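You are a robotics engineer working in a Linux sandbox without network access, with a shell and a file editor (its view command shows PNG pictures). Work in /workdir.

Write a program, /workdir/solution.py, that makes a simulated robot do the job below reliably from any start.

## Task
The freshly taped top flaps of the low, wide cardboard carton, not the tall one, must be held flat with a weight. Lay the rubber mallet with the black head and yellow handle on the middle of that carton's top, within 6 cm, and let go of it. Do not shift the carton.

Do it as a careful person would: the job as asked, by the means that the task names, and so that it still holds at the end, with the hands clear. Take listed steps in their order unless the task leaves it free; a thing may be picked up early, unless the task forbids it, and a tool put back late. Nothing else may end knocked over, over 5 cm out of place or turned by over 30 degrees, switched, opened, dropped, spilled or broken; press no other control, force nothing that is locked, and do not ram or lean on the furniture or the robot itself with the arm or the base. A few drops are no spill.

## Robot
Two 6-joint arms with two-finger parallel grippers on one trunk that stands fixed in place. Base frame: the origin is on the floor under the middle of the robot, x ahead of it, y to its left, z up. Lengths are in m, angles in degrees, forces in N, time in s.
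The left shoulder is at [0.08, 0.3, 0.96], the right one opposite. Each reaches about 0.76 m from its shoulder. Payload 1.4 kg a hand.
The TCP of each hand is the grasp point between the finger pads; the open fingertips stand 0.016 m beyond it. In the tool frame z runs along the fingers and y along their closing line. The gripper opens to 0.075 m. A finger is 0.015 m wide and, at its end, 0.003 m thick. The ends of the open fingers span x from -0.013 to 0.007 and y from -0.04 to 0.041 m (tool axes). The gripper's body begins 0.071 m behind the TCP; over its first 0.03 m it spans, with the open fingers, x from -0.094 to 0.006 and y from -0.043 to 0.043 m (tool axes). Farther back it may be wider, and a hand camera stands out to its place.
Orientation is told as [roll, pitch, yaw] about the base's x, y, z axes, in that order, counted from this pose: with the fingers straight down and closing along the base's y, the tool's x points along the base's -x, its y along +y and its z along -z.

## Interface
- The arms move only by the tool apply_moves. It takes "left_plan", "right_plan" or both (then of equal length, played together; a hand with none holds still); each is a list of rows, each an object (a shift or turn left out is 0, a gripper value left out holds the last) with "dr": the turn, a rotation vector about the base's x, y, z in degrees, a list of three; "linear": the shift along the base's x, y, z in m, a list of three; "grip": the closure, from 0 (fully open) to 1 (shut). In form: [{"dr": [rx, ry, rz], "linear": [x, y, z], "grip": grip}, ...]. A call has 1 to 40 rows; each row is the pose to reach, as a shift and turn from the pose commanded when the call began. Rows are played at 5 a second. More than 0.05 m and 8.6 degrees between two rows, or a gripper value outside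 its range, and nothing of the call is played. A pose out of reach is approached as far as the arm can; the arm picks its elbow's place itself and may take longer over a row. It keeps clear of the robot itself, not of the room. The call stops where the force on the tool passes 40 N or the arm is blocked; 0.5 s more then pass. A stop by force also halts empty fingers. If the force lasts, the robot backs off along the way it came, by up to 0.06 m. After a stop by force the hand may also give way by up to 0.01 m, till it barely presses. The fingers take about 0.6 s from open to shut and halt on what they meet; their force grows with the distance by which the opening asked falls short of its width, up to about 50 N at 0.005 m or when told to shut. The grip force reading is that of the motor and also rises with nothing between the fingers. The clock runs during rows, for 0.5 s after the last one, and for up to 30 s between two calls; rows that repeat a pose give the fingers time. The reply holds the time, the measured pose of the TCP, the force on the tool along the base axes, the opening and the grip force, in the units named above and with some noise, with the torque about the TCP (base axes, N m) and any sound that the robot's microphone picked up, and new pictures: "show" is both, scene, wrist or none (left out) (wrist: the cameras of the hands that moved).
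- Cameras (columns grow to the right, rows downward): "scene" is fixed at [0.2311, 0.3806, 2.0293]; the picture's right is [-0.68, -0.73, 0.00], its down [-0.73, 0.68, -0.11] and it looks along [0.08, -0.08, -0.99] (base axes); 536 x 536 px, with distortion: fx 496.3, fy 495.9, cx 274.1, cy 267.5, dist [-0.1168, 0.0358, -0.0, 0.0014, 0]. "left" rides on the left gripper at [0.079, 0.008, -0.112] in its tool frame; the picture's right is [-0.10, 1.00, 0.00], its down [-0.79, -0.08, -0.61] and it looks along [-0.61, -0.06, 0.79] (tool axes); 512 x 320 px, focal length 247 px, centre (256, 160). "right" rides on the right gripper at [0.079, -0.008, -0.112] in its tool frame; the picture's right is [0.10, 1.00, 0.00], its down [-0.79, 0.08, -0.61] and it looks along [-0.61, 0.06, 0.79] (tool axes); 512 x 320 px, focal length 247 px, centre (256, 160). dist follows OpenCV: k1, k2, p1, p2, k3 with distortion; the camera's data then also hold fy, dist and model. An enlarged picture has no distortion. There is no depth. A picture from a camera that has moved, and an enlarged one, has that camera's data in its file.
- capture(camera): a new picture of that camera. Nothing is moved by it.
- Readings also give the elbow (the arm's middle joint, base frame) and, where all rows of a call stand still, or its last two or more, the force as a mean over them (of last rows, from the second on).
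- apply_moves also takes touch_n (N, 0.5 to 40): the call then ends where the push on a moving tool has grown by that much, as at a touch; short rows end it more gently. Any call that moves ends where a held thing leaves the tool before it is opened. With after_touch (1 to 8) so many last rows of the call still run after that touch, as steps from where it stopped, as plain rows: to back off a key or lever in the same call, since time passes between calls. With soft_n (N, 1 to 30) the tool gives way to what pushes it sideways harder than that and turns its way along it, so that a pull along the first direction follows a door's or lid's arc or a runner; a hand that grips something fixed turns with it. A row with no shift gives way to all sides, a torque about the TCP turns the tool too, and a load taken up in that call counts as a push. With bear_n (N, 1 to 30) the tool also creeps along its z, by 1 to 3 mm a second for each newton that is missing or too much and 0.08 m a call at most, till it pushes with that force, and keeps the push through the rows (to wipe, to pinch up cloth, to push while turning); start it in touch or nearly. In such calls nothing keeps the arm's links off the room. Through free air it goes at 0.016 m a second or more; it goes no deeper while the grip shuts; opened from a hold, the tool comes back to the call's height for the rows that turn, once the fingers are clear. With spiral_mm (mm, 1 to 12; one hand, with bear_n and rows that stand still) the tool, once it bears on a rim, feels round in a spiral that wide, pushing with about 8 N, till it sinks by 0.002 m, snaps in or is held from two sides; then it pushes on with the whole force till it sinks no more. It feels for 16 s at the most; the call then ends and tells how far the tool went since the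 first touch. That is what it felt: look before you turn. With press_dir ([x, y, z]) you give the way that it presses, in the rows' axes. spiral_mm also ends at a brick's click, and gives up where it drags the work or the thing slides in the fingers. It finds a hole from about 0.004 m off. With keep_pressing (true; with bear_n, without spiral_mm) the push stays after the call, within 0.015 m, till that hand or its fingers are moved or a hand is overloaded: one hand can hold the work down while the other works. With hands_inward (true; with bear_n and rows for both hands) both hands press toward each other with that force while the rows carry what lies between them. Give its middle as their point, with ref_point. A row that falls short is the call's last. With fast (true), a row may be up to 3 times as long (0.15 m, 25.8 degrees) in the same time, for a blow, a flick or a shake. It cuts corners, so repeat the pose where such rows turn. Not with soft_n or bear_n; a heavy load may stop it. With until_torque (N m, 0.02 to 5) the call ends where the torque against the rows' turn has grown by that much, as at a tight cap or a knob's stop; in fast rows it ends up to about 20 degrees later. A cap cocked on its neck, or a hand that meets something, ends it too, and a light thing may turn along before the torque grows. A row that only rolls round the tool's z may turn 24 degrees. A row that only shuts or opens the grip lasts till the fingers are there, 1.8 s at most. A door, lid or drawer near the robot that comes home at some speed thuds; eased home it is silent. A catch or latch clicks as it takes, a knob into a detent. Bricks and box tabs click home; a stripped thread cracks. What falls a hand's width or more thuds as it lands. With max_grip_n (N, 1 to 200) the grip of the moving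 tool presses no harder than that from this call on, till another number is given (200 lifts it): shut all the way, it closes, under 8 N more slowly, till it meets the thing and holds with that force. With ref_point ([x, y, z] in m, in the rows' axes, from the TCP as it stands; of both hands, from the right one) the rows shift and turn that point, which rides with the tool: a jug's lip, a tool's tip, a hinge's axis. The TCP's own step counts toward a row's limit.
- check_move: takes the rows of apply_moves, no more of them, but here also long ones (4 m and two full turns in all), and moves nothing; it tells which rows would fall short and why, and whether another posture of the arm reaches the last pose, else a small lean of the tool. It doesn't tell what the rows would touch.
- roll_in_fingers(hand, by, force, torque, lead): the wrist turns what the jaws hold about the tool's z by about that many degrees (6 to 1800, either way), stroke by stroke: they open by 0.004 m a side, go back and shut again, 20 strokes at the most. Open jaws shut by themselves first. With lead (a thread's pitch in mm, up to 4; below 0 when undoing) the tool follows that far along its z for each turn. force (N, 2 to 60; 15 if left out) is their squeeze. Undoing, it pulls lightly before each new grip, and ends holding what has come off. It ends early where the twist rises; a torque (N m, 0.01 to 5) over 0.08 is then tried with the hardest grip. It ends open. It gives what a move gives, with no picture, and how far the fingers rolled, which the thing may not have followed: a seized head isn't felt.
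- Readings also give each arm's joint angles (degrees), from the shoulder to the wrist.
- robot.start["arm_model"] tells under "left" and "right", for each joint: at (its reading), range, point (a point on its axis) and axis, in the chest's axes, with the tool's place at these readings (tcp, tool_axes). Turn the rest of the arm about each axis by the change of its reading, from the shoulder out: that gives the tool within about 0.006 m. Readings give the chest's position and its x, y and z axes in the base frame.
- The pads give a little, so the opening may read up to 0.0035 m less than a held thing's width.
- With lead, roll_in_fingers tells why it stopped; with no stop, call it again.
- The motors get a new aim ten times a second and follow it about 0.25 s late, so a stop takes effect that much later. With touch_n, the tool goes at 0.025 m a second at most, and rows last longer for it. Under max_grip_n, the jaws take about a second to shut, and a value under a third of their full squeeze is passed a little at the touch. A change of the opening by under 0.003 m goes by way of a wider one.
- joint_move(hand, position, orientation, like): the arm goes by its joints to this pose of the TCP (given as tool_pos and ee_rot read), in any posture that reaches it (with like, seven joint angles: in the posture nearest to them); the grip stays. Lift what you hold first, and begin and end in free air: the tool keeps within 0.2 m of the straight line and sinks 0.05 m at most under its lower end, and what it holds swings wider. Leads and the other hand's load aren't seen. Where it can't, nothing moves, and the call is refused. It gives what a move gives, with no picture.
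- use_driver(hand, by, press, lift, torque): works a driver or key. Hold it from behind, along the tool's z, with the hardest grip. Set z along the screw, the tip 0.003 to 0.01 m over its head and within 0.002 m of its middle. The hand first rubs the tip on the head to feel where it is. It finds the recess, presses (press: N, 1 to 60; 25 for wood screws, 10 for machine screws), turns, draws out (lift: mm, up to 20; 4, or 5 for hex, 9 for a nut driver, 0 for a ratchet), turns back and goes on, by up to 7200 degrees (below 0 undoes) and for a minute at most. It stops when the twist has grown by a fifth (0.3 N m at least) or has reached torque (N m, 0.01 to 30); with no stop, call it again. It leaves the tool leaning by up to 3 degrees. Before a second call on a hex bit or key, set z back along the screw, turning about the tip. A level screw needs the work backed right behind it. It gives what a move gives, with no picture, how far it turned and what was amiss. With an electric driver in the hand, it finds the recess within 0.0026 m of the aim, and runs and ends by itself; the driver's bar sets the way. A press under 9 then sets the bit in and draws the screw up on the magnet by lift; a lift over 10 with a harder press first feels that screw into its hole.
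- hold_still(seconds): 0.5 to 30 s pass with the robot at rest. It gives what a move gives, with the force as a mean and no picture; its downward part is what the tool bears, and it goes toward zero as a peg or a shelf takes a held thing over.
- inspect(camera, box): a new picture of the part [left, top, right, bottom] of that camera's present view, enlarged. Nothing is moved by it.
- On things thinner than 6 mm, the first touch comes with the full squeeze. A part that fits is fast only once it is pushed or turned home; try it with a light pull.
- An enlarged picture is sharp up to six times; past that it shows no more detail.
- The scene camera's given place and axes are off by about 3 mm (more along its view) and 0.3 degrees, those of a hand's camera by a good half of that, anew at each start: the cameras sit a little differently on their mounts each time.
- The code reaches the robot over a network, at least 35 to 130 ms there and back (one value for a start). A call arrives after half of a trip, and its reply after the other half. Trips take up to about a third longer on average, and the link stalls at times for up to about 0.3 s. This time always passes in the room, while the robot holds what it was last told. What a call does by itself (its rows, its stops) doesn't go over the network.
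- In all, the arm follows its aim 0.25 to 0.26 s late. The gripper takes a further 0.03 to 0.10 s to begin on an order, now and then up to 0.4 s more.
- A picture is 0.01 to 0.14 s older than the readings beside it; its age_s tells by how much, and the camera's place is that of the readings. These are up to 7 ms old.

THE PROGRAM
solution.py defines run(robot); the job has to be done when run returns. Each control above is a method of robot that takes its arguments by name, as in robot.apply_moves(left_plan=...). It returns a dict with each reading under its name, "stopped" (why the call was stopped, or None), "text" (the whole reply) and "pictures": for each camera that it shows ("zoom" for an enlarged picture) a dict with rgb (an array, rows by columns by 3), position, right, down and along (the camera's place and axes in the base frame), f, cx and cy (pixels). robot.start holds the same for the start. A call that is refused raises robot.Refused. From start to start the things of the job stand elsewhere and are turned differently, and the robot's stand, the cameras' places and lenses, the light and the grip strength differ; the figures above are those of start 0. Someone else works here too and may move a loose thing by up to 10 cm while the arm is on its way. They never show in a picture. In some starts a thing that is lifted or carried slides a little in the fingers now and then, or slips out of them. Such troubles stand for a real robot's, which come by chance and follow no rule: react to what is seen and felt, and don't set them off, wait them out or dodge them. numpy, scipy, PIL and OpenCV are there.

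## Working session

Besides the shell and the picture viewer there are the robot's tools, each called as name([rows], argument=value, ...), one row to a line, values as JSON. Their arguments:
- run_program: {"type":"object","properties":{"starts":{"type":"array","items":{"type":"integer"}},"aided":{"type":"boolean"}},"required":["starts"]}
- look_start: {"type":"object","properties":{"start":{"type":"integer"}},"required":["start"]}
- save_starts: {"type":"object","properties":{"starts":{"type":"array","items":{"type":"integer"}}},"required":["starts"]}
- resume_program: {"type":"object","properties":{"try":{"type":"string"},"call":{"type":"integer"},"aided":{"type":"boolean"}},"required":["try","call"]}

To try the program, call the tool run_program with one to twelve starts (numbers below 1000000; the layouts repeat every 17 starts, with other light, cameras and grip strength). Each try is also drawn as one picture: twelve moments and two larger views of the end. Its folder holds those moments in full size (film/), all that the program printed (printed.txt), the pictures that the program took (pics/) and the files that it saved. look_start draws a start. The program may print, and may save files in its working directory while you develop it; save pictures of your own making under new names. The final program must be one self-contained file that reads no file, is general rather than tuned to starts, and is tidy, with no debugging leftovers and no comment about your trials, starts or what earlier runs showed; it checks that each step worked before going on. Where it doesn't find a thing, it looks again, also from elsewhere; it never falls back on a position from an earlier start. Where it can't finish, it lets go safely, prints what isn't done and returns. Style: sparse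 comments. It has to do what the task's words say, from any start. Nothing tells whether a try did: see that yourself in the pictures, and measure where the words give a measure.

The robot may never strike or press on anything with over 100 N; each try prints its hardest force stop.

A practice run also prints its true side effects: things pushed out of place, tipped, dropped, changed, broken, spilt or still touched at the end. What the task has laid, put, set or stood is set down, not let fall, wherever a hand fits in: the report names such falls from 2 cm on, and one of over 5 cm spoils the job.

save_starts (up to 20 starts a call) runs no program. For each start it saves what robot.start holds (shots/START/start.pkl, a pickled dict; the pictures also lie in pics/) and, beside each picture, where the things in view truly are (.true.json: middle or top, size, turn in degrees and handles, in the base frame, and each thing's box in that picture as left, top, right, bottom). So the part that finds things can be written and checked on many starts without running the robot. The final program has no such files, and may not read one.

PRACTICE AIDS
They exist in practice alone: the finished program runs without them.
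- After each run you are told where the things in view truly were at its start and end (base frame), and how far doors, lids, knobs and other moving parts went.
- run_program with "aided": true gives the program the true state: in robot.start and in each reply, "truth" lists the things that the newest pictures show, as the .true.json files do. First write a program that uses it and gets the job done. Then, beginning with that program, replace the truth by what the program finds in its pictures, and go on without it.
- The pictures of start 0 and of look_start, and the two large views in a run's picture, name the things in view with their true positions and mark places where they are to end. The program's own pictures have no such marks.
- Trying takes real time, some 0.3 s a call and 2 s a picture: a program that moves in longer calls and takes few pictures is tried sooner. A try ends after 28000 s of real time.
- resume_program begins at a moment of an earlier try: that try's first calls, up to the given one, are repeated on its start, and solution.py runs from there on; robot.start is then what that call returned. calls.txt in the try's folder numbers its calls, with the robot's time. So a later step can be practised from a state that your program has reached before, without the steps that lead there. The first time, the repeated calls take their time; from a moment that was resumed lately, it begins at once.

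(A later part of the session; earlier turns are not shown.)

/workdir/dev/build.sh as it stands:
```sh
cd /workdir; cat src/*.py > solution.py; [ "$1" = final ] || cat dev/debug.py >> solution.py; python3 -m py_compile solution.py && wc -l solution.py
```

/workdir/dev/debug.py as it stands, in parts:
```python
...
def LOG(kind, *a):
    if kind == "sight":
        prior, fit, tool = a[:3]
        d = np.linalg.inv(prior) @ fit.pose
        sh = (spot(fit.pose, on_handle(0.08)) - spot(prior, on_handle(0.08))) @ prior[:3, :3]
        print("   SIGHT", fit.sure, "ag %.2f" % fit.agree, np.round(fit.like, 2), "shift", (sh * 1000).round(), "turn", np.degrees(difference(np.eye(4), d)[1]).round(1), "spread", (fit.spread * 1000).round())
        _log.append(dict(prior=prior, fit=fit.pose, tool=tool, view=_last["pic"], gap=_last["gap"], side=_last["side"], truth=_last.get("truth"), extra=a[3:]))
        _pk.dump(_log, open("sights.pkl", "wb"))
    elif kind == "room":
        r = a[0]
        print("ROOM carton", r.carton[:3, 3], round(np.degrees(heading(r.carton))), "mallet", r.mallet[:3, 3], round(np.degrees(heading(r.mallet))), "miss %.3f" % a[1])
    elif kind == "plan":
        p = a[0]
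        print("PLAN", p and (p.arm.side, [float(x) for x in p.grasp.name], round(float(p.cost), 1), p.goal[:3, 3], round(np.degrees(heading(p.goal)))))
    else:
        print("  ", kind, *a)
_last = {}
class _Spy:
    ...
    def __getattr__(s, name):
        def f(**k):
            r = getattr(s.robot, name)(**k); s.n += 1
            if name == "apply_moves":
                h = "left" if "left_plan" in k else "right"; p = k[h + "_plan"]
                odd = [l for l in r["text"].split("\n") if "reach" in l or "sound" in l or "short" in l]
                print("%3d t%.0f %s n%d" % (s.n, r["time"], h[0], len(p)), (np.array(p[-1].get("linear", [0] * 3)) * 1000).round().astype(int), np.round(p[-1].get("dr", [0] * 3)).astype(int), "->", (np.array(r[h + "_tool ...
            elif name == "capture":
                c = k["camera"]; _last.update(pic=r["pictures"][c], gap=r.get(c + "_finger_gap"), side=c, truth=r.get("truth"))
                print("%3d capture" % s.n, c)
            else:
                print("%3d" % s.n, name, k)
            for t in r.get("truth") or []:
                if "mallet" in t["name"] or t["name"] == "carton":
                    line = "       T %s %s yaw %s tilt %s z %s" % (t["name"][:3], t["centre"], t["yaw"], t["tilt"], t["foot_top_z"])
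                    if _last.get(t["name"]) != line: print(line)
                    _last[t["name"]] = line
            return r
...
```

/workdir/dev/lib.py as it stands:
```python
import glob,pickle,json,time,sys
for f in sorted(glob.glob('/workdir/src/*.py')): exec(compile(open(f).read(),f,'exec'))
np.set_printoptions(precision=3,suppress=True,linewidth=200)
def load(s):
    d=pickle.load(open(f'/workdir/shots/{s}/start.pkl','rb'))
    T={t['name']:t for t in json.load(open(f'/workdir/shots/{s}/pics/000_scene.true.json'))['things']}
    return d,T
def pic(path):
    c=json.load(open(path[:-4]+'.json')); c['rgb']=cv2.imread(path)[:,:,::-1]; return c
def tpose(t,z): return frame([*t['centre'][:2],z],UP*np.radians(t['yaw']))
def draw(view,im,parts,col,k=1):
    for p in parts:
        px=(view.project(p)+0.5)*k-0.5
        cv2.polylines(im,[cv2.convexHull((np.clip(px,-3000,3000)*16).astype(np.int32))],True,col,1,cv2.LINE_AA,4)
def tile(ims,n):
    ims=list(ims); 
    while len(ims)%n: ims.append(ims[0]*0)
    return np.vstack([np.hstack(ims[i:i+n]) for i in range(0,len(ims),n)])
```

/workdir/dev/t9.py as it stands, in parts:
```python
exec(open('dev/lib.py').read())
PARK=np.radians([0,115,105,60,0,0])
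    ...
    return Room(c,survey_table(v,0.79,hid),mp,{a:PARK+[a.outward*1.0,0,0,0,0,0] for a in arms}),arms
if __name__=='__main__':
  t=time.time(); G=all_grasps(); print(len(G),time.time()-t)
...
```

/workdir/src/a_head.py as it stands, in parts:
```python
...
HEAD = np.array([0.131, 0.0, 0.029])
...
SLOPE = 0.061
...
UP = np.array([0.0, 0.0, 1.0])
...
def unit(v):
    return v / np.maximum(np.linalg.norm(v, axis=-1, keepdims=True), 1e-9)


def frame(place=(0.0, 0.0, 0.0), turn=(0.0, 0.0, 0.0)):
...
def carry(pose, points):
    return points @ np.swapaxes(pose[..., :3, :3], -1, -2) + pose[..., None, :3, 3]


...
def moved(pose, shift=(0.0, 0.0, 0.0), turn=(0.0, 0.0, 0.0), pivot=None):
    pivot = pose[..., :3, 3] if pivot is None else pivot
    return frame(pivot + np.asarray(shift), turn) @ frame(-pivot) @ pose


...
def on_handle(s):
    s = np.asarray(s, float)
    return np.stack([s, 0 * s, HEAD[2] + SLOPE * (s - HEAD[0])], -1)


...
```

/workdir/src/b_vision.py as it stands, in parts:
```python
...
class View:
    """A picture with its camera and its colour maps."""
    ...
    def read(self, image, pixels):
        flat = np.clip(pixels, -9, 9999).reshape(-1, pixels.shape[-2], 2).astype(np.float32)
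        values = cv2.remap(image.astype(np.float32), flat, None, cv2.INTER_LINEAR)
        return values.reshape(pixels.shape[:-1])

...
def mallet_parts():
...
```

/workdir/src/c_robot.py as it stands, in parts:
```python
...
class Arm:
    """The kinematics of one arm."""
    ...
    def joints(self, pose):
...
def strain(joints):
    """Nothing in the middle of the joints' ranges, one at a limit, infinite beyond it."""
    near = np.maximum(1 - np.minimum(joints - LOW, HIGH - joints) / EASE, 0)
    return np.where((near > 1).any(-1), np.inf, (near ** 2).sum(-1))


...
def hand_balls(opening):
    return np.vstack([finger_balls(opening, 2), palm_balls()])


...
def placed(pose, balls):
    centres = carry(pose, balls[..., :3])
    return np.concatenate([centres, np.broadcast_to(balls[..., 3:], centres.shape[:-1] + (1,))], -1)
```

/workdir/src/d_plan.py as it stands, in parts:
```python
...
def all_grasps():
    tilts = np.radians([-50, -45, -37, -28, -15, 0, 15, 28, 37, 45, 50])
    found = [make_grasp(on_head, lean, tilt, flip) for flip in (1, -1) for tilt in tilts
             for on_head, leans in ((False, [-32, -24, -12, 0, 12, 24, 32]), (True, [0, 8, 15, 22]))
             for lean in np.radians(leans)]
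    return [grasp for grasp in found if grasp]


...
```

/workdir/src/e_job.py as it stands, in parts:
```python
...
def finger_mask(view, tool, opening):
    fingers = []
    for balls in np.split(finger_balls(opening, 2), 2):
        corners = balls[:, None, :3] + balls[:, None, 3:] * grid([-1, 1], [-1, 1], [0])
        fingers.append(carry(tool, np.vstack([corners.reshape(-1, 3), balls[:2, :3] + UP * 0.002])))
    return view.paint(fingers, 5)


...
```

run_program(starts=[4,3], aided=true)

```text
start 4: the program crashed; ended at 30 s after 17 calls; force stops 1, the hardest at 40 N; side effects: mallet is still touched; picture: runs/007_start4/film.png
truly, at the start (base frame, m): rubber mallet middle [0.45, -0.069, 0.819], turned 125.0 degrees; carton middle [0.675, 0.191, 0.859], turned 52.0 degrees; tape measure middle [0.652, -0.228, 0.823], turned -135.0 degrees
truly, at the end (base frame, m): rubber mallet middle [0.501, -0.059, 0.819], turned 122.0 degrees; carton middle [0.675, 0.191, 0.859], turned 52.0 degrees; tape measure middle [0.652, -0.228, 0.823], turned -135.0 degrees
8 t22 l n3 [  7 -10 -14] [-1 -1 -1] -> [424 -25 840] [  3 -47 -58] F [0 0 6] gap 0.0659 
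       T rub [0.507, -0.065, 0.819] yaw 123.0 tilt 0 z [0.79, 0.848]
  9 t23 l n5 [-21  22 -12] [4 5 1] -> [415 -19 830] [  2 -45 -58] F [ 4 -5  4] gap 0.0659 
 10 t24 l n3 [-12  16  -1] [3 3 2] -> [408 -11 829] [  1 -43 -57] F [ 5 -6  2] gap 0.066 
       T rub [0.501, -0.058, 0.819] yaw 122.0 tilt 0 z [0.79, 0.848]
 11 capture left
   SIGHT False ag 0.19 [0. 0.] shift [-1.  2.  3.] turn [ 0.9  0.2 -2. ] spread [ 1.  5.  2. 46. 47. 20.]
 12 t26 l n3 [  4  -5 -18] [1 1 1] -> [411 -13 827] [ -1 -42 -54] F [-5  2 12] gap 0.0655 
 13 t27 l n3 [  1  -2 -16] [1 0 0] -> [412 -19 820] [  0 -42 -55] F [-5  2 16] gap 0.0656 
 14 t28 l n2 [-1  3 -8] [0 0 0] -> [412 -19 818] [  0 -42 -55] F [-9  3 22] gap 0.0655 
 15 t29 l n1 [-1  3 -7] [0 0 0] -> [413 -18 818] [  1 -42 -56] F [-8  3 25] gap 0.0654 
 16 capture left
   SIGHT False ag 0.26 [0. 0.] shift [1. 2. 2.] turn [0.9 1.8 0.8] spread [ 1.  1.  2. 44. 41.  7.]
 17 t30 l n3 [ 0  1 -9] [0 1 0] -> [416 -28 817] [  0 -44 -56] F [ 0 -1  0] gap 0.0659 stopped in row 3 (left hand): the force on the tool passed its limit at 40 N (the readings are from after the stop); the commanded pose is now the measured one
       T rub [0.501, -0.059, 0.819] yaw 122.0 tilt 0 z [0.79, 0.848]
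Traceback (most recent call last):
  File "solution.py", line 983, in run
    _run(_Spy(robot))
    ~~~~^^^^^^^^^^^^^
  File "solution.py", line 936, in run
    Job(robot).finish()
    ~~~~~~~~~~~~~~~~~^^
  File "solution.py", line 927, in finish
    self.take(plan.arm, plan.grasp)
    ~~~~~~~~~^^^^^^^^^^^^^^^^^^^^^^
  File "solution.py", line 893, in take
    self.creep(arm, aim, aim[:3, 2], 0.001)
    ~~~~~~~~~~^^^^^^^^^^^^^^^^^^^^^^^^^^^^^
  File "solution.py", line 810, in creep
    self.play(arm, [moved(pose, direction * (beyond - left + step))], 0.025)
    ~~~~~~~~~^^^^^^^^^^^^^^^^^^^^^^^^^^^^^^^^^^^^^^^^^^^^^^^^^^^^^^^^^^^^^^^
  File "solution.py", line 774, in play
    raise Setback(f"the {arm.side} arm was stopped: {reply['stopped']}")
<run_path>.Setback: the left arm was stopped: stopped in row 3 (left hand): the force on the tool passed its limit at 40 N (the readings are from after the stop); the commanded pose is now the measured one

start 3: the program crashed; ended at 84 s after 56 calls; force stops 0; side effects: mallet on the floor; mallet was dropped, not set down; picture: runs/007_start3/film.png
truly, at the start (base frame, m): rubber mallet middle [0.559, -0.123, 0.819], turned 124.0 degrees; carton middle [0.803, 0.066, 0.859], turned -128.0 degrees; tape measure middle [0.741, -0.246, 0.823], turned -135.0 degrees
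truly, at the end (base frame, m): rubber mallet middle [0.546, -0.335, 0.015], turned -43.0 degrees; carton middle [0.803, 0.066, 0.859], turned -128.0 degrees; tape measure middle [0.741, -0.246, 0.823], turned -135.0 degrees
4 -80 820] [-26 -42  49] F [-7  8  1] gap 0.0746 
 49 t73 l n2 [ 5  0 -3] [0 0 0] -> [510 -82 819] [-26 -42  50] F [-6  5  0] gap 0.0746 
 50 capture left
   SIGHT True ag 0.59 [0.99 1.  ] shift [ 0. -1.  1.] turn [0.4 1.2 0.4] spread [ 1.  0.  0. 15. 17.  6.]
 51 t75 l n2 [0 0 0] [0 0 0] -> [510 -82 819] [-26 -42  49] F [ 0 -1  2] gap 0.0555 
       T rub [0.609, -0.174, 0.819] yaw 124.0 tilt 1 z [0.789, 0.849]
 52 capture left
   SIGHT True ag 0.50 [0.99 1.  ] shift [-2. -1.  2.] turn [0.7 1.2 0.7] spread [ 1.  0.  0. 19. 21.  7.]
 53 t77 l n5 [ 0  0 35] [0 0 0] -> [508 -81 826] [-24 -41  48] F [ 3 -4 -6] gap 0.0555 
       T rub [0.606, -0.173, 0.821] yaw 125.0 tilt 2 z [0.788, 0.855]
 54 t79 l n4 [ 2 -1 28] [ 0 -2  0] -> [501 -75 846] [-21 -42  45] F [ 3 -3  0] gap 0.0543 
       T rub [0.602, -0.171, 0.822] yaw 125.0 tilt 8 z [0.783, 0.861]
 55 capture left
   SIGHT True ag 0.56 [0.82 1.  ] shift [ -7.   2. -12.] turn [0.3 3.2 0.6] spread [ 1.  0.  1. 16. 18. 14.]
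 56 t84 l n29 [166 242 141] [-5 -4  5] -> [ 573  -57 1015] [-40 -41  53] F [-1  1 -1] gap 0.0002 stopped in row 16 (left hand): the held thing left the tool; the commanded pose is now the measured one
       T rub [0.545, -0.337, 0.016] yaw -44.0 tilt 167 z [-0.043, 0.075]
Traceback (most recent call last):
  File "solution.py", line 983, in run
    _run(_Spy(robot))
    ~~~~^^^^^^^^^^^^^
  File "solution.py", line 936, in run
    Job(robot).finish()
    ~~~~~~~~~~~~~~~~~^^
  File "solution.py", line 928, in finish
    self.lay(plan.arm, plan.grasp, plan.goal)
    ~~~~~~~~^^^^^^^^^^^^^^^^^^^^^^^^^^^^^^^^^
  File "solution.py", line 904, in lay
    self.travel(arm, arm.joints(moved(aim, UP * LIFT)), grasp.width, load)
    ~~~~~~~~~~~^^^^^^^^^^^^^^^^^^^^^^^^^^^^^^^^^^^^^^^^^^^^^^^^^^^^^^^^^^^
  File "solution.py", line 796, in travel
    self.play(arm, poses[1:], 0.15 if load is None else 0.1, opening if load is None else None)
    ~~~~~~~~~^^^^^^^^^^^^^^^^^^^^^^^^^^^^^^^^^^^^^^^^^^^^^^^^^^^^^^^^^^^^^^^^^^^^^^^^^^^^^^^^^^
  File "solution.py", line 774, in play
    raise Setback(f"the {arm.side} arm was stopped: {reply['stopped']}")
<run_path>.Setback: the left arm was stopped: stopped in row 16 (left hand): the held thing left the tool; the commanded pose is now the measured one
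```

```bash
cd /workdir && head -22 runs/007_start4/printed.txt; echo; grep -v "^ *File\|^    [a-z~_]" runs/007_start3/printed.txt | head -120 | cut -c1-170; ls runs/007_start3 runs/007_start3/pics
```

```text
  1 t6 l n9 [-64  49 145] [  3 -40  10] -> [ 334  348 1032] [  0 -40  10] F [ 2 -1  3] gap 0.0751 
       T rub [0.45, -0.069, 0.819] yaw 125.0 tilt 0 z [0.79, 0.848]
       T car [0.675, 0.191, 0.859] yaw 52.0 tilt 0 z [0.79, 0.927]
  2 t8 r n9 [-64 -50 146] [ -4 -40 -10] -> [ 334 -346 1030] [  0 -40  -9] F [2 0 3] gap 0.0749 
  3 capture scene
ROOM carton [0.676 0.188 0.922] 52 mallet [ 0.453 -0.073  0.785] 125 miss 0.370
PLAN ('left', [0.0, 0.0, -45.0, 1.0, 0.018, 0.023], 1.1, array([0.705, 0.183, 0.922]), 170)
  4 t18 l n21 [  60 -338 -184] [ -1  -2 -64] -> [396  10 852] [  0 -43 -54] F [1 0 2] gap 0.0658 
       T rub [0.485, -0.049, 0.819] yaw 122.0 tilt 0 z [0.79, 0.848]
  5 t19 l n1 [-2  0 -5] [1 0 0] -> [394  11 846] [  0 -42 -54] F [-3  3  1] gap 0.0658 
  6 capture left
   SIGHT False ag 0.36 [0.48 1.  ] shift [ -2. -40.   9.] turn [-1.7  2.4 -3.1] spread [ 1.  3.  2. 20. 27.  5.]
  7 t21 l n4 [ 10 -14 -18] [0 0 0] -> [396   7 843] [  0 -40 -54] F [-13  10  14] gap 0.0656 
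  8 t22 l n3 [  7 -10 -14] [-1 -1 -1] -> [424 -25 840] [  3 -47 -58] F [0 0 6] gap 0.0659 
       T rub [0.507, -0.065, 0.819] yaw 123.0 tilt 0 z [0.79, 0.848]
  9 t23 l n5 [-21  22 -12] [4 5 1] -> [415 -19 830] [  2 -45 -58] F [ 4 -5  4] gap 0.0659 
 10 t24 l n3 [-12  16  -1] [3 3 2] -> [408 -11 829] [  1 -43 -57] F [ 5 -6  2] gap 0.066 
       T rub [0.501, -0.058, 0.819] yaw 122.0 tilt 0 z [0.79, 0.848]
 11 capture left
   SIGHT False ag 0.19 [0. 0.] shift [-1.  2.  3.] turn [ 0.9  0.2 -2. ] spread [ 1.  5.  2. 46. 47. 20.]
 12 t26 l n3 [  4  -5 -18] [1 1 1] -> [411 -13 827] [ -1 -42 -54] F [-5  2 12] gap 0.0655 
 13 t27 l n3 [  1  -2 -16] [1 0 0] -> [412 -19 820] [  0 -42 -55] F [-5  2 16] gap 0.0656 

  1 t6 l n9 [-63  48 146] [  4 -40  10] -> [ 334  346 1032] [  0 -40  10] F [ 3 -1  2] gap 0.0749 
       T rub [0.559, -0.123, 0.819] yaw 124.0 tilt 0 z [0.79, 0.848]
       T car [0.803, 0.066, 0.859] yaw -128.0 tilt 0 z [0.79, 0.927]
  2 t8 r n9 [-63 -47 147] [ -4 -40 -10] -> [ 335 -347 1032] [  0 -40  -9] F [2 0 2] gap 0.0748 
  3 capture scene
ROOM carton [0.798 0.073 0.922] 52 mallet [ 0.552 -0.118  0.785] 124 miss 0.340
PLAN ('left', [1.0, 22.0, -45.0, 1.0, 0.033, 0.014], 5.3, array([0.77 , 0.078, 0.922]), 125)
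  4 t17 l n20 [  73 -385 -178] [-19 -13  25] -> [407 -34 855] [-30 -41  55] F [-2  5  1] gap 0.0749 
       T rub [0.607, -0.173, 0.819] yaw 124.0 tilt 0 z [0.79, 0.848]
  5 capture left
   SIGHT False ag 0.29 [0.62 0.81] shift [-42. -13.  -2.] turn [-0.7 -2.6  1.7] spread [ 7.  5.  3. 29. 33. 26.]
  6 t19 l n4 [ 19   0 -17] [ 0  0 -1] -> [423 -35 838] [-30 -41  55] F [-5  5  3] gap 0.0749 
  7 t20 l n1 [2 1 0] [0 0 0] -> [425 -35 838] [-30 -41  55] F [-2  1 -1] gap 0.0749 
  8 capture left
   SIGHT False ag 0.13 [0.42 0.26] shift [-7.  6.  2.] turn [-0.   0.8 -3.8] spread [ 5.  3.  4. 20. 37. 20.]
  9 t21 l n3 [ 17   5 -15] [0 0 0] -> [441 -28 823] [-30 -41  55] F [-2  3  1] gap 0.0749 
 10 capture left
   SIGHT False ag 0.17 [0.37 0.22] shift [ 1. -0. -1.] turn [0.6 1.5 0.5] spread [ 4.  3.  1. 23. 28. 20.]
 11 t22 l n2 [ 5  0 -4] [0 0 0] -> [447 -30 819] [-30 -41  55] F [-3  3  2] gap 0.0749 
 12 t23 l n2 [ 4  2 -4] [0 0 0] -> [453 -31 820] [-31 -41  55] F [-2  1  2] gap 0.0749 
 13 t24 l n2 [-1  4 -5] [1 1 0] -> [453 -31 819] [-31 -41  55] F [-2 -3  6] gap 0.0748 
 14 t25 l n2 [-1  4 -5] [0 1 1] -> [453 -31 819] [-31 -41  55] F [-4  3  6] gap 0.0748 
 15 t26 l n2 [-1  4 -5] [1 1 0] -> [453 -31 819] [-31 -41  56] F [-4  2  6] gap 0.0748 
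 16 t27 l n2 [-1  3 -5] [1 1 0] -> [453 -31 819] [-30 -41  55] F [-2 -5  8] gap 0.0748 
 17 t28 l n2 [-2  3 -5] [0 0 0] -> [453 -31 818] [-31 -41  55] F [-3 -4  9] gap 0.0746 
 18 capture left
   SIGHT False ag 0.19 [0.38 0.03] shift [ 0. -1. -4.] turn [1.3 1.9 1. ] spread [ 4.  3.  1. 42. 48. 18.]
 19 t30 l n2 [0 0 0] [0 0 0] -> [448 -18 802] [-27 -42  53] F [-4  2  5] gap 0.0 
 20 capture left
   SIGHT False ag 0.19 [0.15 0.  ] shift [  6. -10.  -1.] turn [0.4 0.3 7.5] spread [ 4.  2.  3. 42. 43. 18.]
 21 t32 l n5 [ 0  0 35] [0 0 0] -> [444  -9 813] [-23 -42  51] F [ 0 -1 -3] gap 0.0 
 22 t33 l n4 [ 4 -8 24] [-2 -2  0] -> [448 -17 838] [-27 -41  53] F [ 3 -4 -2] gap 0.0 
 23 capture left
   SIGHT False ag 0.12 [0.21 0.  ] shift [-2.  4. -6.] turn [ 1.  -1.9 -2. ] spread [ 6.  2.  4. 45. 53. 24.]
 24 t40 l n28 [220 184 149] [-2 -2  0] -> [ 669  163 1001] [-32 -41  57] F [-16   5  -5] gap 0.0 
 25 t41 l n2 [ -1   4 -14] [1 1 0] -> [668 165 989] [-30 -41  56] F [-11   3  -4] gap 0.0 
 26 capture left
   SIGHT False ag 0.05 [0. 0.] shift [-2.  2. -0.] turn [ 0.1 -0.2 -1.8] spread [ 5.  2.  5. 51. 54. 20.]
 27 capture scene
 28 t42 l n2 [ 0  1 -6] [0 0 0] -> [668 166 984] [-30 -41  55] F [ 6 -2  3] gap 0.0 
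 29 t43 l n2 [ 0  1 -6] [0 0 0] -> [668 167 972] [-29 -41  55] F [ 3 -1  2] gap 0.0 
 30 t44 l n2 [ 0  0 -6] [ 0 -1  0] -> [667 167 958] [-29 -41  55] F [-4  0 -1] gap 0.0 
 31 t45 l n2 [ 1 -1 -6] [ 0 -1  0] -> [669 166 950] [-29 -41  55] F [14 -4  3] gap 0.0 
 32 t46 l n2 [-1  0 -6] [0 0 0] -> [668 167 944] [-30 -41  56] F [ 8 -2  2] gap 0.0 
 33 t48 l n2 [ 0 -1 -6] [0 0 0] -> [667 168 937] [-30 -41  55] F [ 6 -2  1] gap 0.0 
 34 capture scene
 35 t49 l n2 [0 0 0] [0 0 0] -> [668 168 939] [-30 -41  56] F [ 4 -2  0] gap 0.0746 
 36 capture scene
 37 t51 l n8 [-44 -11  39] [0 0 0] -> [628 158 980] [-31 -41  56] F [ 7 -2  0] gap 0.0746 
 38 t56 l n17 [-295  190   51] [ 19  14 -26] -> [ 333  347 1037] [  0 -41  10] F [4 0 4] gap 0.0746 
 39 capture scene
ROOM carton [0.798 0.073 0.922] 52 mallet [ 0.601 -0.167  0.785] 124 miss 0.339
PLAN ('left', [1.0, 22.0, -45.0, 1.0, 0.033, 0.014], 5.3, array([0.77 , 0.078, 0.922]), 125)
 40 t66 l n23 [ 123 -435 -183] [-19 -12  24] -> [451 -84 853] [-29 -41  54] F [-3  6  0] gap 0.0746 
 41 t67 l n1 [ 5 -4  1] [ 0 -1  1] -> [457 -88 855] [-30 -41  55] F [-6  9  1] gap 0.0746 
 42 capture left
   SIGHT True ag 0.60 [0.92 1.  ] shift [-9. -0.  0.] turn [-1.  -1.9 -2.6] spread [ 1.  1.  1. 10. 12.  7.]
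 43 t68 l n4 [ 23   0 -15] [ 2  0 -3] -> [478 -90 843] [-28 -43  52] F [-7  9  0] gap 0.0746 
 44 t69 l n1 [ 2  2 -3] [0 1 0] -> [480 -90 840] [-28 -42  51] F [-6 10  1] gap 0.0746 
 45 capture left
   SIGHT True ag 0.60 [1. 1.] shift [ 1. -2. -0.] turn [ 0.5 -1.2 -0.2] spread [ 1.  0.  1.  9. 11.  5.]
 46 t71 l n4 [ 19   7 -14] [1 1 0] -> [500 -82 826] [-26 -42  50] F [-6  6  1] gap 0.0746 
 47 capture left
   SIGHT True ag 0.63 [1. 1.] shift [ 0. -0.  0.] turn [ 0.3 -0.  -0. ] spread [1. 0. 0. 8. 9. 5.]
 48 t72 l n2 [ 4  1 -4] [0 0 0] -> [504 -80 820] [-26 -42  49] F [-7  8  1] gap 0.0746 
 49 t73 l n2 [ 5  0 -3] [0 0 0] -> [510 -82 819] [-26 -42  50] F [-6  5  0] gap 0.0746 
 50 capture left
   SIGHT True ag 0.59 [0.99 1.  ] shift [ 0. -1.  1.] turn [0.4 1.2 0.4] spread [ 1.  0.  0. 15. 17.  6.]
 51 t75 l n2 [0 0 0] [0 0 0] -> [510 -82 819] [-26 -42  49] F [ 0 -1  2] gap 0.0555 
       T rub [0.609, -0.174, 0.819] yaw 124.0 tilt 1 z [0.789, 0.849]
 52 capture left
   SIGHT True ag 0.50 [0.99 1.  ] shift [-2. -1.  2.] turn [0.7 1.2 0.7] spread [ 1.  0.  0. 19. 21.  7.]
 53 t77 l n5 [ 0  0 35] [0 0 0] -> [508 -81 826] [-24 -41  48] F [ 3 -4 -6] gap 0.0555 
       T rub [0.606, -0.173, 0.821] yaw 125.0 tilt 2 z [0.788, 0.855]
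 54 t79 l n4 [ 2 -1 28] [ 0 -2  0] -> [501 -75 846] [-21 -42  45] F [ 3 -3  0] gap 0.0543 
       T rub [0.602, -0.171, 0.822] yaw 125.0 tilt 8 z [0.783, 0.861]
 55 capture left
   SIGHT True ag 0.56 [0.82 1.  ] shift [ -7.   2. -12.] turn [0.3 3.2 0.6] spread [ 1.  0.  1. 16. 18. 14.]
 56 t84 l n29 [166 242 141] [-5 -4  5] -> [ 573  -57 1015] [-40 -41  53] F [-1  1 -1] gap 0.0002 stopped in row 16 (left hand): the held thing left the tool; the commande
       T rub [0.545, -0.337, 0.016] yaw -44.0 tilt 167 z [-0.043, 0.075]
Traceback (most recent call last):
<run_path>.Setback: the left arm was stopped: stopped in row 16 (left hand): the held thing left the tool; the commanded pose is now the measured one
runs/007_start3:
calls.txt
film
film.png
pics
printed.txt
sights.pkl
solution.py

runs/007_start3/pics:
000_left.json
000_left.png
000_right.json
000_right.png
000_scene.json
000_scene.png
004_scene.json
004_scene.png
007_left.json
007_left.png
010_left.json
010_left.png
012_left.json
012_left.png
022_left.json
022_left.png
024_left.json
024_left.png
027_left.json
027_left.png
031_left.json
031_left.png
032_scene.json
032_scene.png
040_scene.json
040_scene.png
042_scene.json
042_scene.png
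046_scene.json
046_scene.png
050_left.json
050_left.png
053_left.json
053_left.png
055_left.json
055_left.png
059_left.json
059_left.png
061_left.json
061_left.png
065_left.json
065_left.png
```

View /workdir/runs/007_start3/film.png

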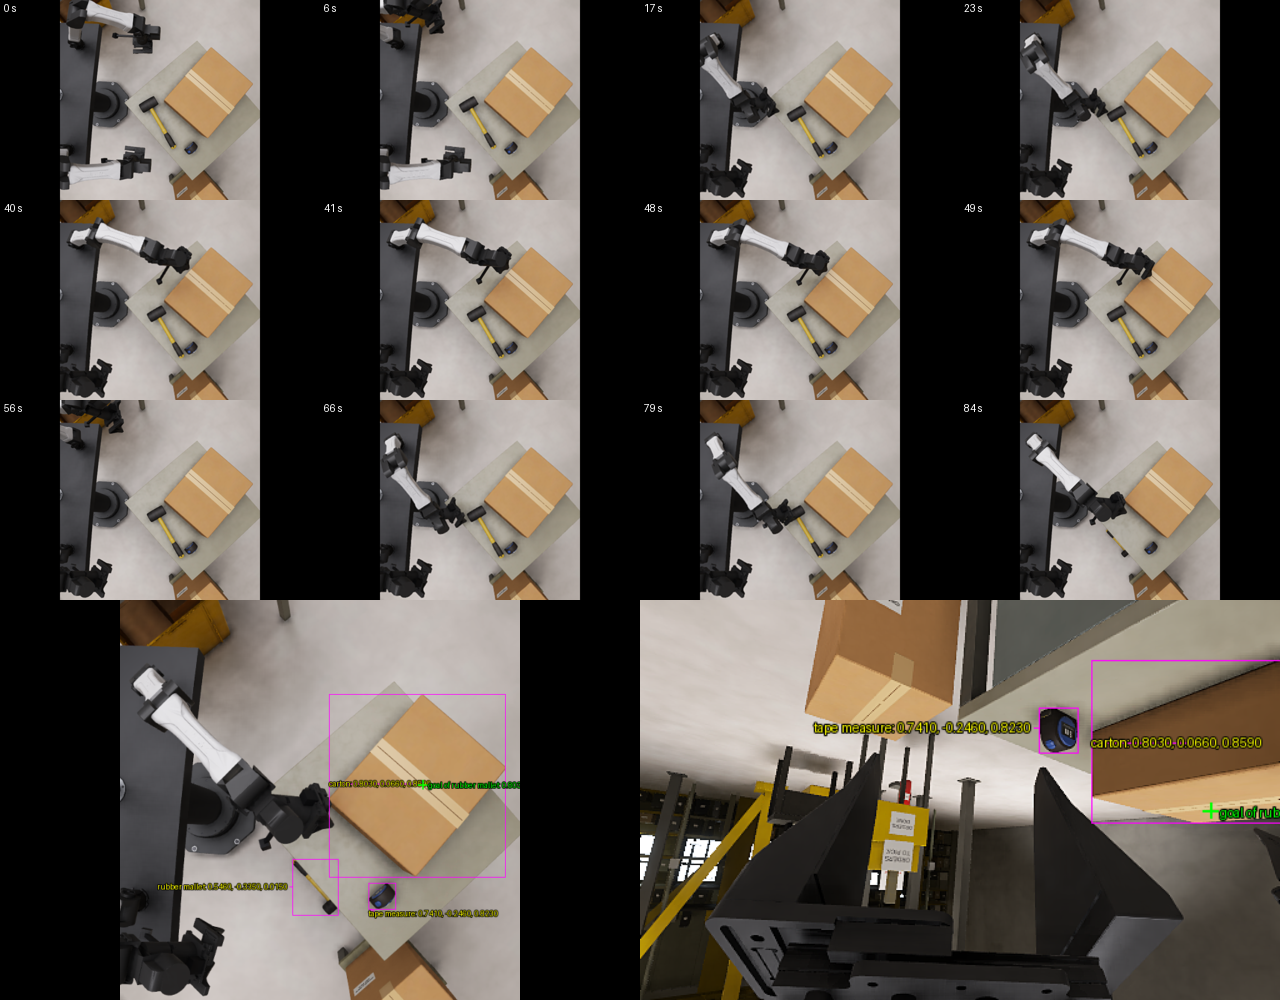

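```bash
cd /workdir && cat > dev/sv.py <<'E'
exec(open('dev/lib.py').read())
import os
def sights(run): 
    L=pickle.load(open(glob.glob(f'runs/{run}*/sights.pkl')[0],'rb')); return L
if __name__=='__main__':
    ims=[]
    for a in sys.argv[1:]:
        run,idx=a.split(':'); L=sights(run)
        for i in (eval('['+idx+']') if idx else range(len(L))):
            e=L[i]; v=View(e['view']); im=np.clip((e['view']['rgb'][:,:,::-1]/255.)**0.6*255,0,255).astype(np.uint8).copy()
            m=finger_mask(v,e['tool'],e['gap']); cv2.drawContours(im,cv2.findContours(m,cv2.RETR_LIST,cv2.CHAIN_APPROX_SIMPLE)[0],-1,(255,128,0),1)
            draw(v,im,[carry(e['prior'],p) for p in mallet_parts()],(0,0,255)); draw(v,im,[carry(e['fit'],p) for p in mallet_parts()],(0,255,0))
            cv2.putText(im,f'{run}:{i}',(2,16),0,.6,(255,0,255),2); ims.append(im)
    cv2.imwrite('v.png',tile(ims,3))
E
python3 dev/sv.py 007_start3:0,6,7,8,9,10,11 007_start4:0,1
```

```text
Traceback (most recent call last):
  File "/workdir/dev/sv.py", line 11, in <module>
    m=finger_mask(v,e['tool'],e['gap']); cv2.drawContours(im,cv2.findContours(m,cv2.RETR_LIST,cv2.CHAIN_APPROX_SIMPLE)[0],-1,(255,128,0),1)
  File "/workdir/src/e_job.py", line 17, in finger_mask
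    for balls in np.split(finger_balls(opening, 2), 2):
                          ~~~~~~~~~~~~^^^^^^^^^^^^
  File "/workdir/src/c_robot.py", line 72, in finger_balls
    return np.array([(x, side * (opening / 2 + r), z, r) for side in (1, -1) for z, edge, r in stations
                                 ~~~~~~~~^~~
TypeError: unsupported operand type(s) for /: 'NoneType' and 'int'
```

View /workdir/v.png

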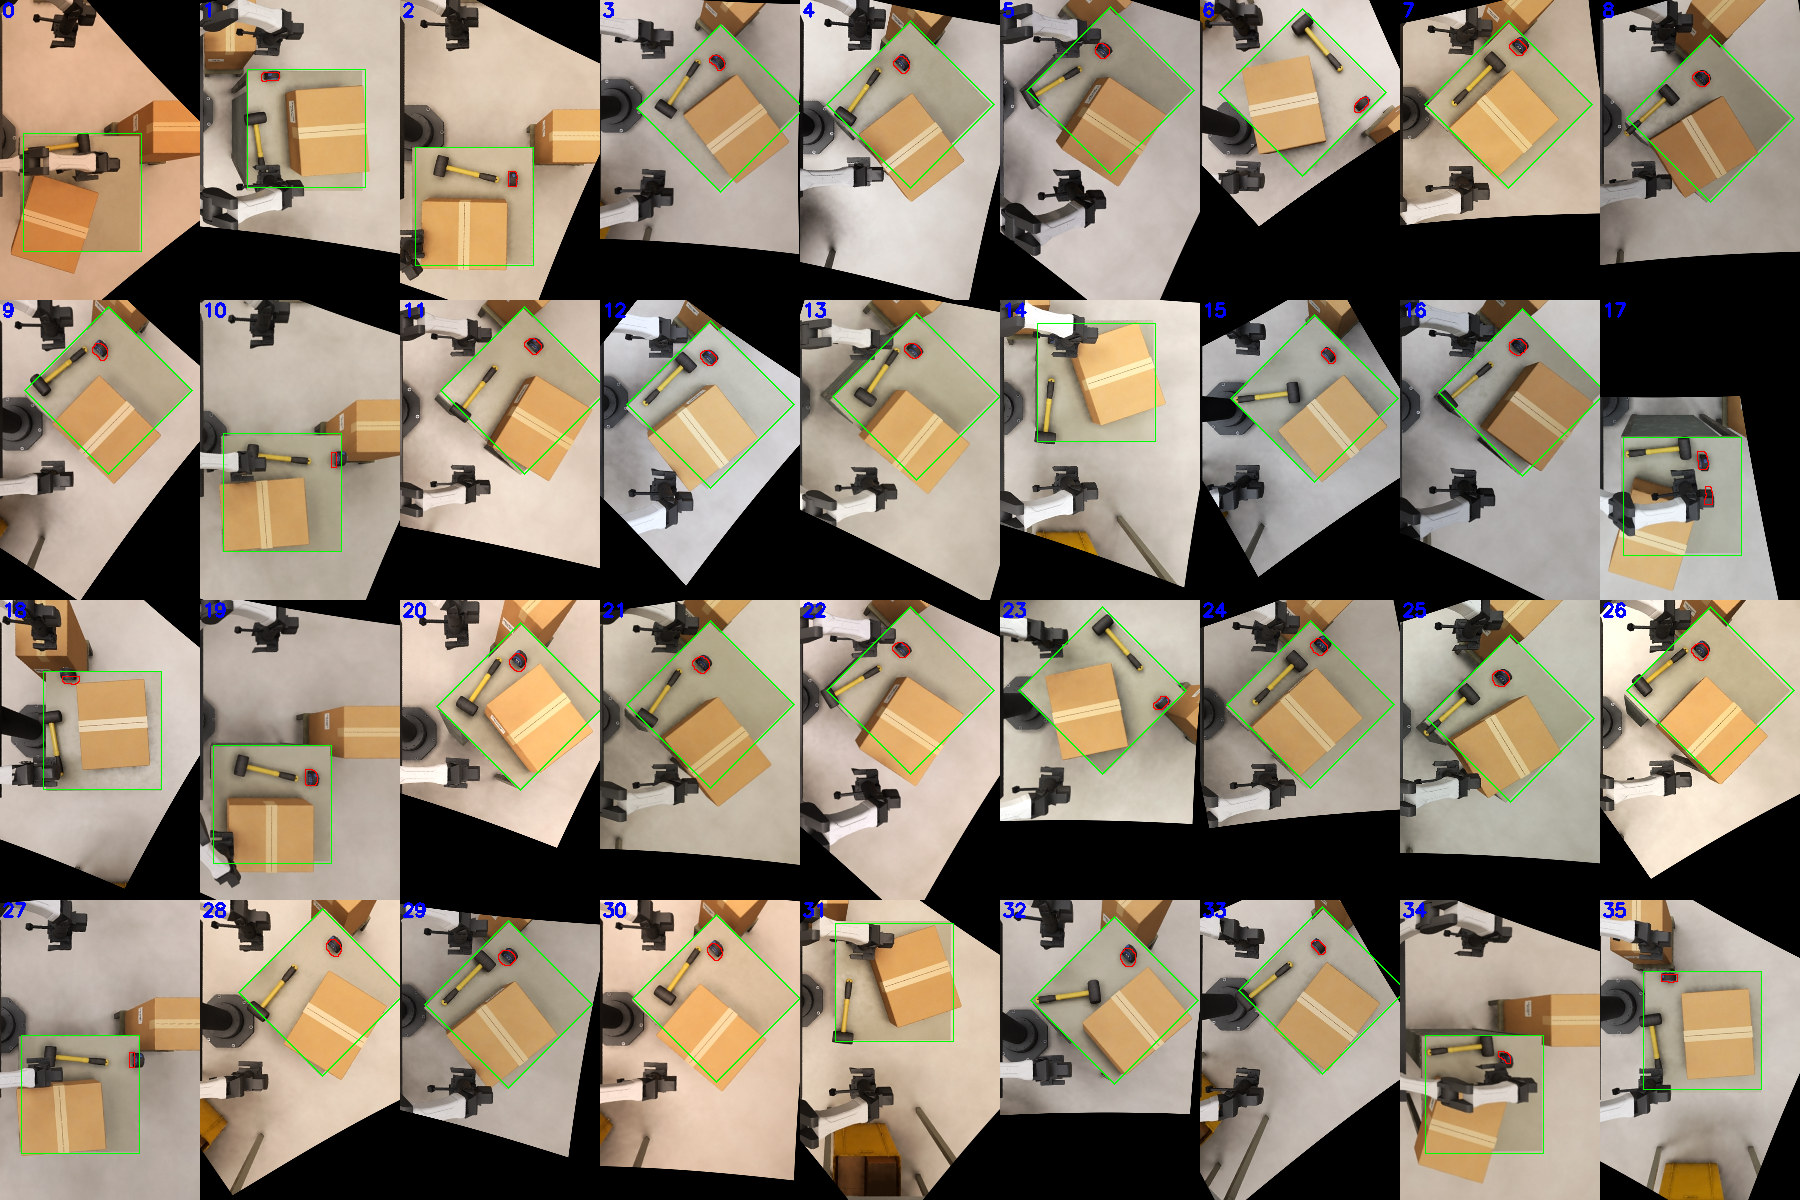

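```bash
cd /workdir && python3 - <<'E'
p='dev/debug.py'; s=open(p).read()
s=s.replace('gap=r.get(c + "_finger_gap"), ','').replace('gap=_last["gap"]','gap=_last.get(_last["side"] + "gap", 0.075)').replace('''p = k[h + "_plan"]\n''','''p = k[h + "_plan"]; _last[h + "gap"] = r[h + "_finger_gap"]\n''')
open(p,'w').write(s)
p='dev/sv.py'; s=open(p).read()
s=s.replace("e['gap'])","e['gap'] or 0.07)")
open(p,'w').write(s)
E
python3 dev/sv.py 007_start3:0,6,7,8,9,10,11 007_start4:0,1 && echo ok
```

```text
ok
```

View /workdir/v.png

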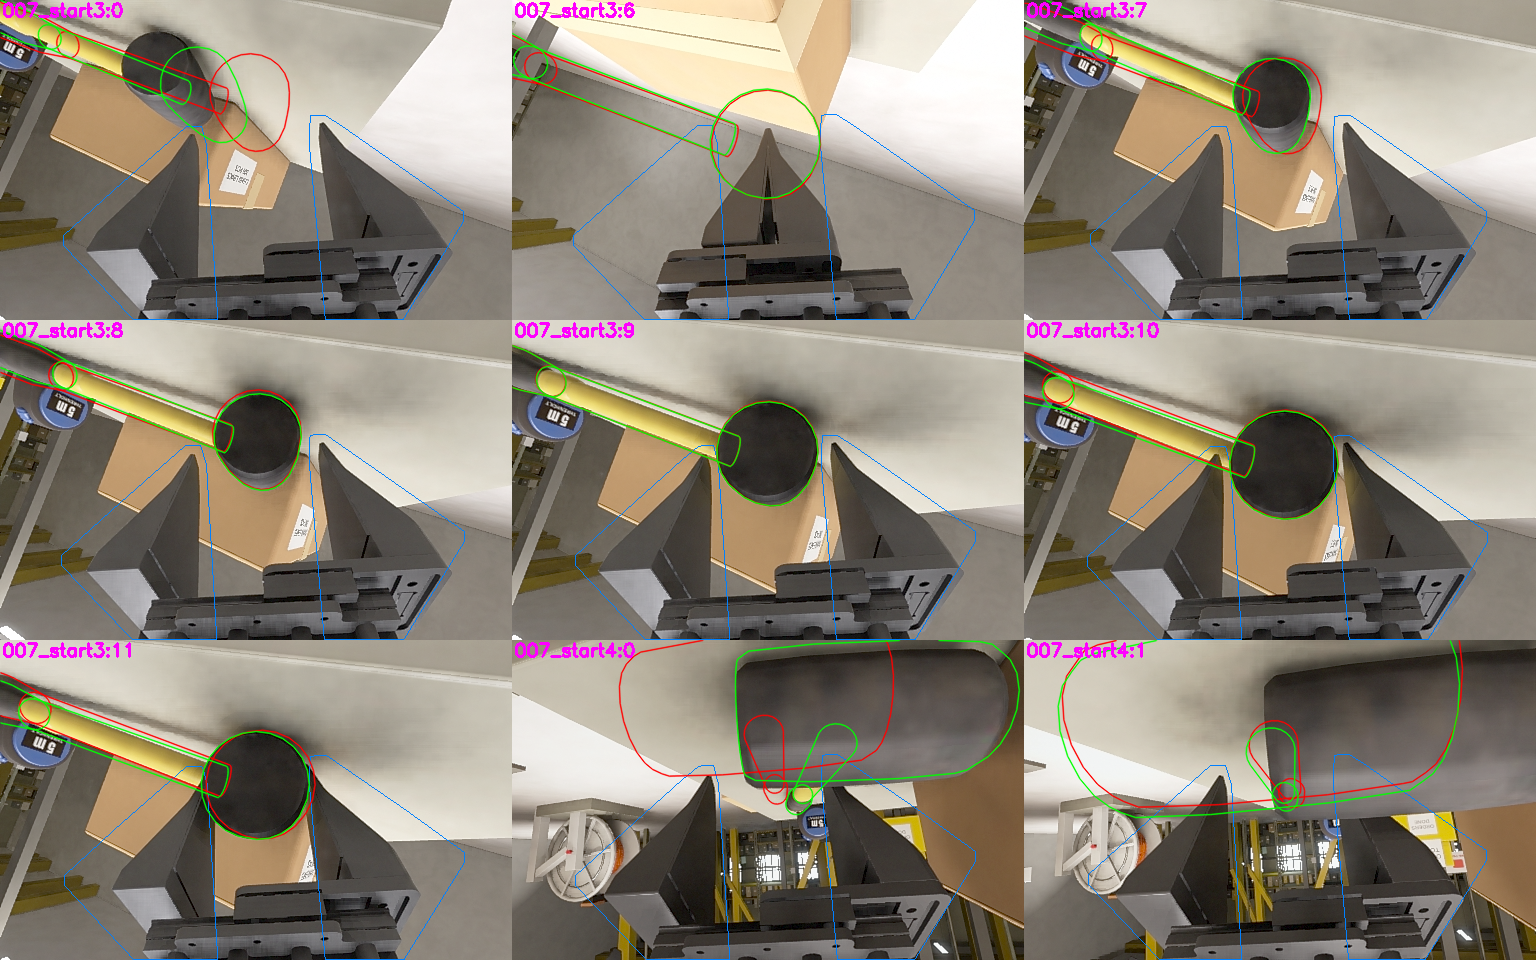

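```bash
cd /workdir && sed -n '60,70p' runs/007_start3/calls.txt | cut -c1-150; cat > solution.py <<'E'
import numpy as np
def run(robot):
    def pr(r):
        t=[t for t in r.get('truth',[]) if 'mallet' in t['name']]
        print(r['time'],r['left_tool_pos'],r['left_ee_rot'],r['left_finger_gap'],r['left_gripper_force'],r['stopped'],[(x['centre'],x['yaw'],x['tilt'],x['foot_top_z']) for x in t])
    for k in range(3):
        pr(robot.apply_moves(left_plan=[{'linear':[0,0,0.005*i]} for i in range(1,6)],show='both'))
        pr(robot.apply_moves(left_plan=[{'linear':[0,0,0]}]*5,show='both'))
    for k in range(3):
        pr(robot.apply_moves(left_plan=[{'linear':[0,0,0]}]*15,show='both'))
E
```

```text
(no output)
```

```bash
cd /workdir && tail -8 runs/007_start3/calls.txt | cut -c1-150
```

```text
49 73.3 s apply_moves
50 73.3 s capture
51 75.2 s apply_moves
52 75.3 s capture
53 77.0 s apply_moves
54 79.2 s apply_moves
55 79.3 s capture
56 83.5 s apply_moves
```

resume_program(try="007_start3", call=55, aided=true)

```text
start 3: the program ran to its end; ended at 97 s after 9 calls; force stops 1, the hardest at 40 N; side effects: none; picture: runs/008_start3/film.png
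truly, at the start (base frame, m): rubber mallet middle [0.559, -0.123, 0.819], turned 124.0 degrees; carton middle [0.803, 0.066, 0.859], turned -128.0 degrees; tape measure middle [0.741, -0.246, 0.823], turned -135.0 degrees
truly, at the end (base frame, m): rubber mallet middle [0.637, -0.187, 0.819], turned 124.0 degrees; carton middle [0.803, 0.066, 0.859], turned -128.0 degrees; tape measure middle [0.743, -0.246, 0.823], turned -133.0 degrees
78.2 [0.5173, -0.0991, 0.9159] [-30.9, -42.8, 51.3] 0.0 38.6 None [([0.637, -0.187, 0.819], 124.0, 0, [0.79, 0.848])]
79.8 [0.5174, -0.0992, 0.9162] [-30.9, -42.8, 51.3] 0.0 38.9 None [([0.637, -0.187, 0.819], 124.0, 0, [0.79, 0.848])]
81.4 [0.5173, -0.0987, 0.944] [-31.3, -42.7, 51.5] 0.0 39.2 None [([0.637, -0.187, 0.819], 124.0, 0, [0.79, 0.848])]
83.0 [0.5174, -0.0987, 0.9442] [-31.3, -42.7, 51.5] 0.0 39.9 None [([0.637, -0.187, 0.819], 124.0, 0, [0.79, 0.848])]
84.7 [0.5172, -0.0991, 0.9819] [-32.9, -42.5, 52.6] 0.0 38.9 None [([0.637, -0.187, 0.819], 124.0, 0, [0.79, 0.848])]
86.3 [0.5175, -0.0988, 0.9815] [-32.9, -42.5, 52.6] 0.0 38.6 None [([0.637, -0.187, 0.819], 124.0, 0, [0.79, 0.848])]
89.9 [0.5175, -0.0988, 0.9814] [-32.9, -42.5, 52.5] 0.0 38.6 None [([0.637, -0.187, 0.819], 124.0, 0, [0.79, 0.848])]
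93.5 [0.5174, -0.0988, 0.9814] [-32.8, -42.6, 52.5] 0.0 39.0 None [([0.637, -0.187, 0.819], 124.0, 0, [0.79, 0.848])]
97.1 [0.5174, -0.099, 0.9814] [-32.8, -42.6, 52.5] 0.0 38.8 None [([0.637, -0.187, 0.819], 124.0, 0, [0.79, 0.848])]
```

```bash
cd /workdir && cat > dev/t10.py <<'E'
exec(open('dev/lib.py').read())
d,T=load(3); arm=Arm(d,'left')
G=[g for g in all_grasps() if not g.on_head]
yaw=frame(turn=np.radians(np.arange(0,360,4.))[:,None]*UP); D=np.arange(0.55,0.85,0.005)
C=frame(np.stack([0.08+D,0.3+0*D,0.927+0*D],-1))
head=mallet_parts()[0]
for rho in (0,10,20,30,45):
  res=[]
  for g in G:
    for sg in (1,-1):
        M=moved(frame(),turn=unit(np.array([1,0,SLOPE]))*np.radians(sg*rho),pivot=HEAD)
        up=-carry(M,head)[:,2].min()
        M=moved(M,turn=np.array([0,-up/0.28,0]),pivot=on_handle(-0.15))
        P=C[None]@yaw[:,None]@M@g.pose
        b=placed(M@g.pose,hand_balls(g.width+0.008)); low=(b[:,2]-b[:,3]); 
        q=arm.joints(np.stack([P,frame(UP*0.03)@P])); ok=(strain(q).max(0)<1.2)&(q[...,2].min(0)>np.radians(19))
        if ok.any() and low[:20].min()>0 and low[20:].min()>0.008:
            i,j=np.unravel_index(np.where(ok,D[None],0).argmax(),ok.shape); res.append((round(D[j],3),[float(x) for x in g.name[1:]],sg,round(up,3),low[20:].min().round(3),i*4,np.degrees(q[0,i,j,3:]).round()))
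  print('rho',rho)
  for r in sorted(res,key=lambda r:-r[0])[:6:2]: print('  ',r)
E
python3 dev/t10.py
```

```text
rho 0
   (np.float64(0.67), [-32.0, -45.0, 1.0, 0.033, 0.012], 1, np.float64(-0.0), np.float64(0.039), np.int64(140), array([ 45., -10.,  52.]))
   (np.float64(0.67), [32.0, -45.0, 1.0, 0.033, 0.012], 1, np.float64(-0.0), np.float64(0.039), np.int64(204), array([ 45.,  -6., -39.]))
   (np.float64(0.66), [-12.0, -50.0, 1.0, 0.03, 0.016], 1, np.float64(-0.0), np.float64(0.025), np.int64(168), array([48., -1., 17.]))
rho 10
   (np.float64(0.69), [-32.0, -45.0, 1.0, 0.033, 0.012], -1, np.float64(0.006), np.float64(0.043), np.int64(132), array([ 40., -12.,  64.]))
   (np.float64(0.68), [-32.0, -37.0, 1.0, 0.018, 0.013], -1, np.float64(0.006), np.float64(0.056), np.int64(128), array([44., -8., 67.]))
   (np.float64(0.675), [-24.0, -45.0, 1.0, 0.027, 0.013], -1, np.float64(0.006), np.float64(0.045), np.int64(144), array([45., -4., 50.]))
rho 20
   (np.float64(0.715), [-32.0, -45.0, 1.0, 0.033, 0.012], -1, np.float64(0.013), np.float64(0.043), np.int64(136), array([32., -3., 67.]))
   (np.float64(0.71), [-32.0, -37.0, 1.0, 0.018, 0.013], -1, np.float64(0.013), np.float64(0.048), np.int64(128), array([36., -3., 72.]))
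   (np.float64(0.7), [-32.0, -28.0, 1.0, 0.009, 0.014], -1, np.float64(0.013), np.float64(0.051), np.int64(124), array([39.,  2., 74.]))
rho 30
   (np.float64(0.735), [-32.0, -45.0, 1.0, 0.033, 0.012], -1, np.float64(0.018), np.float64(0.035), np.int64(128), array([24., -9., 79.]))
   (np.float64(0.735), [-32.0, -37.0, 1.0, 0.018, 0.013], -1, np.float64(0.018), np.float64(0.039), np.int64(124), array([26., -5., 81.]))
   (np.float64(0.73), [-32.0, -28.0, 1.0, 0.009, 0.014], -1, np.float64(0.018), np.float64(0.041), np.int64(124), array([28.,  6., 80.]))
rho 45
   (np.float64(0.765), [-32.0, -37.0, 1.0, 0.018, 0.013], -1, np.float64(0.024), np.float64(0.023), np.int64(120), array([11., -8., 91.]))
   (np.float64(0.76), [-32.0, -45.0, 1.0, 0.033, 0.012], -1, np.float64(0.024), np.float64(0.02), np.int64(120), array([ 11., -17.,  92.]))
   (np.float64(0.76), [-32.0, -28.0, 1.0, 0.009, 0.014], -1, np.float64(0.024), np.float64(0.022), np.int64(112), array([11., -8., 94.]))
```

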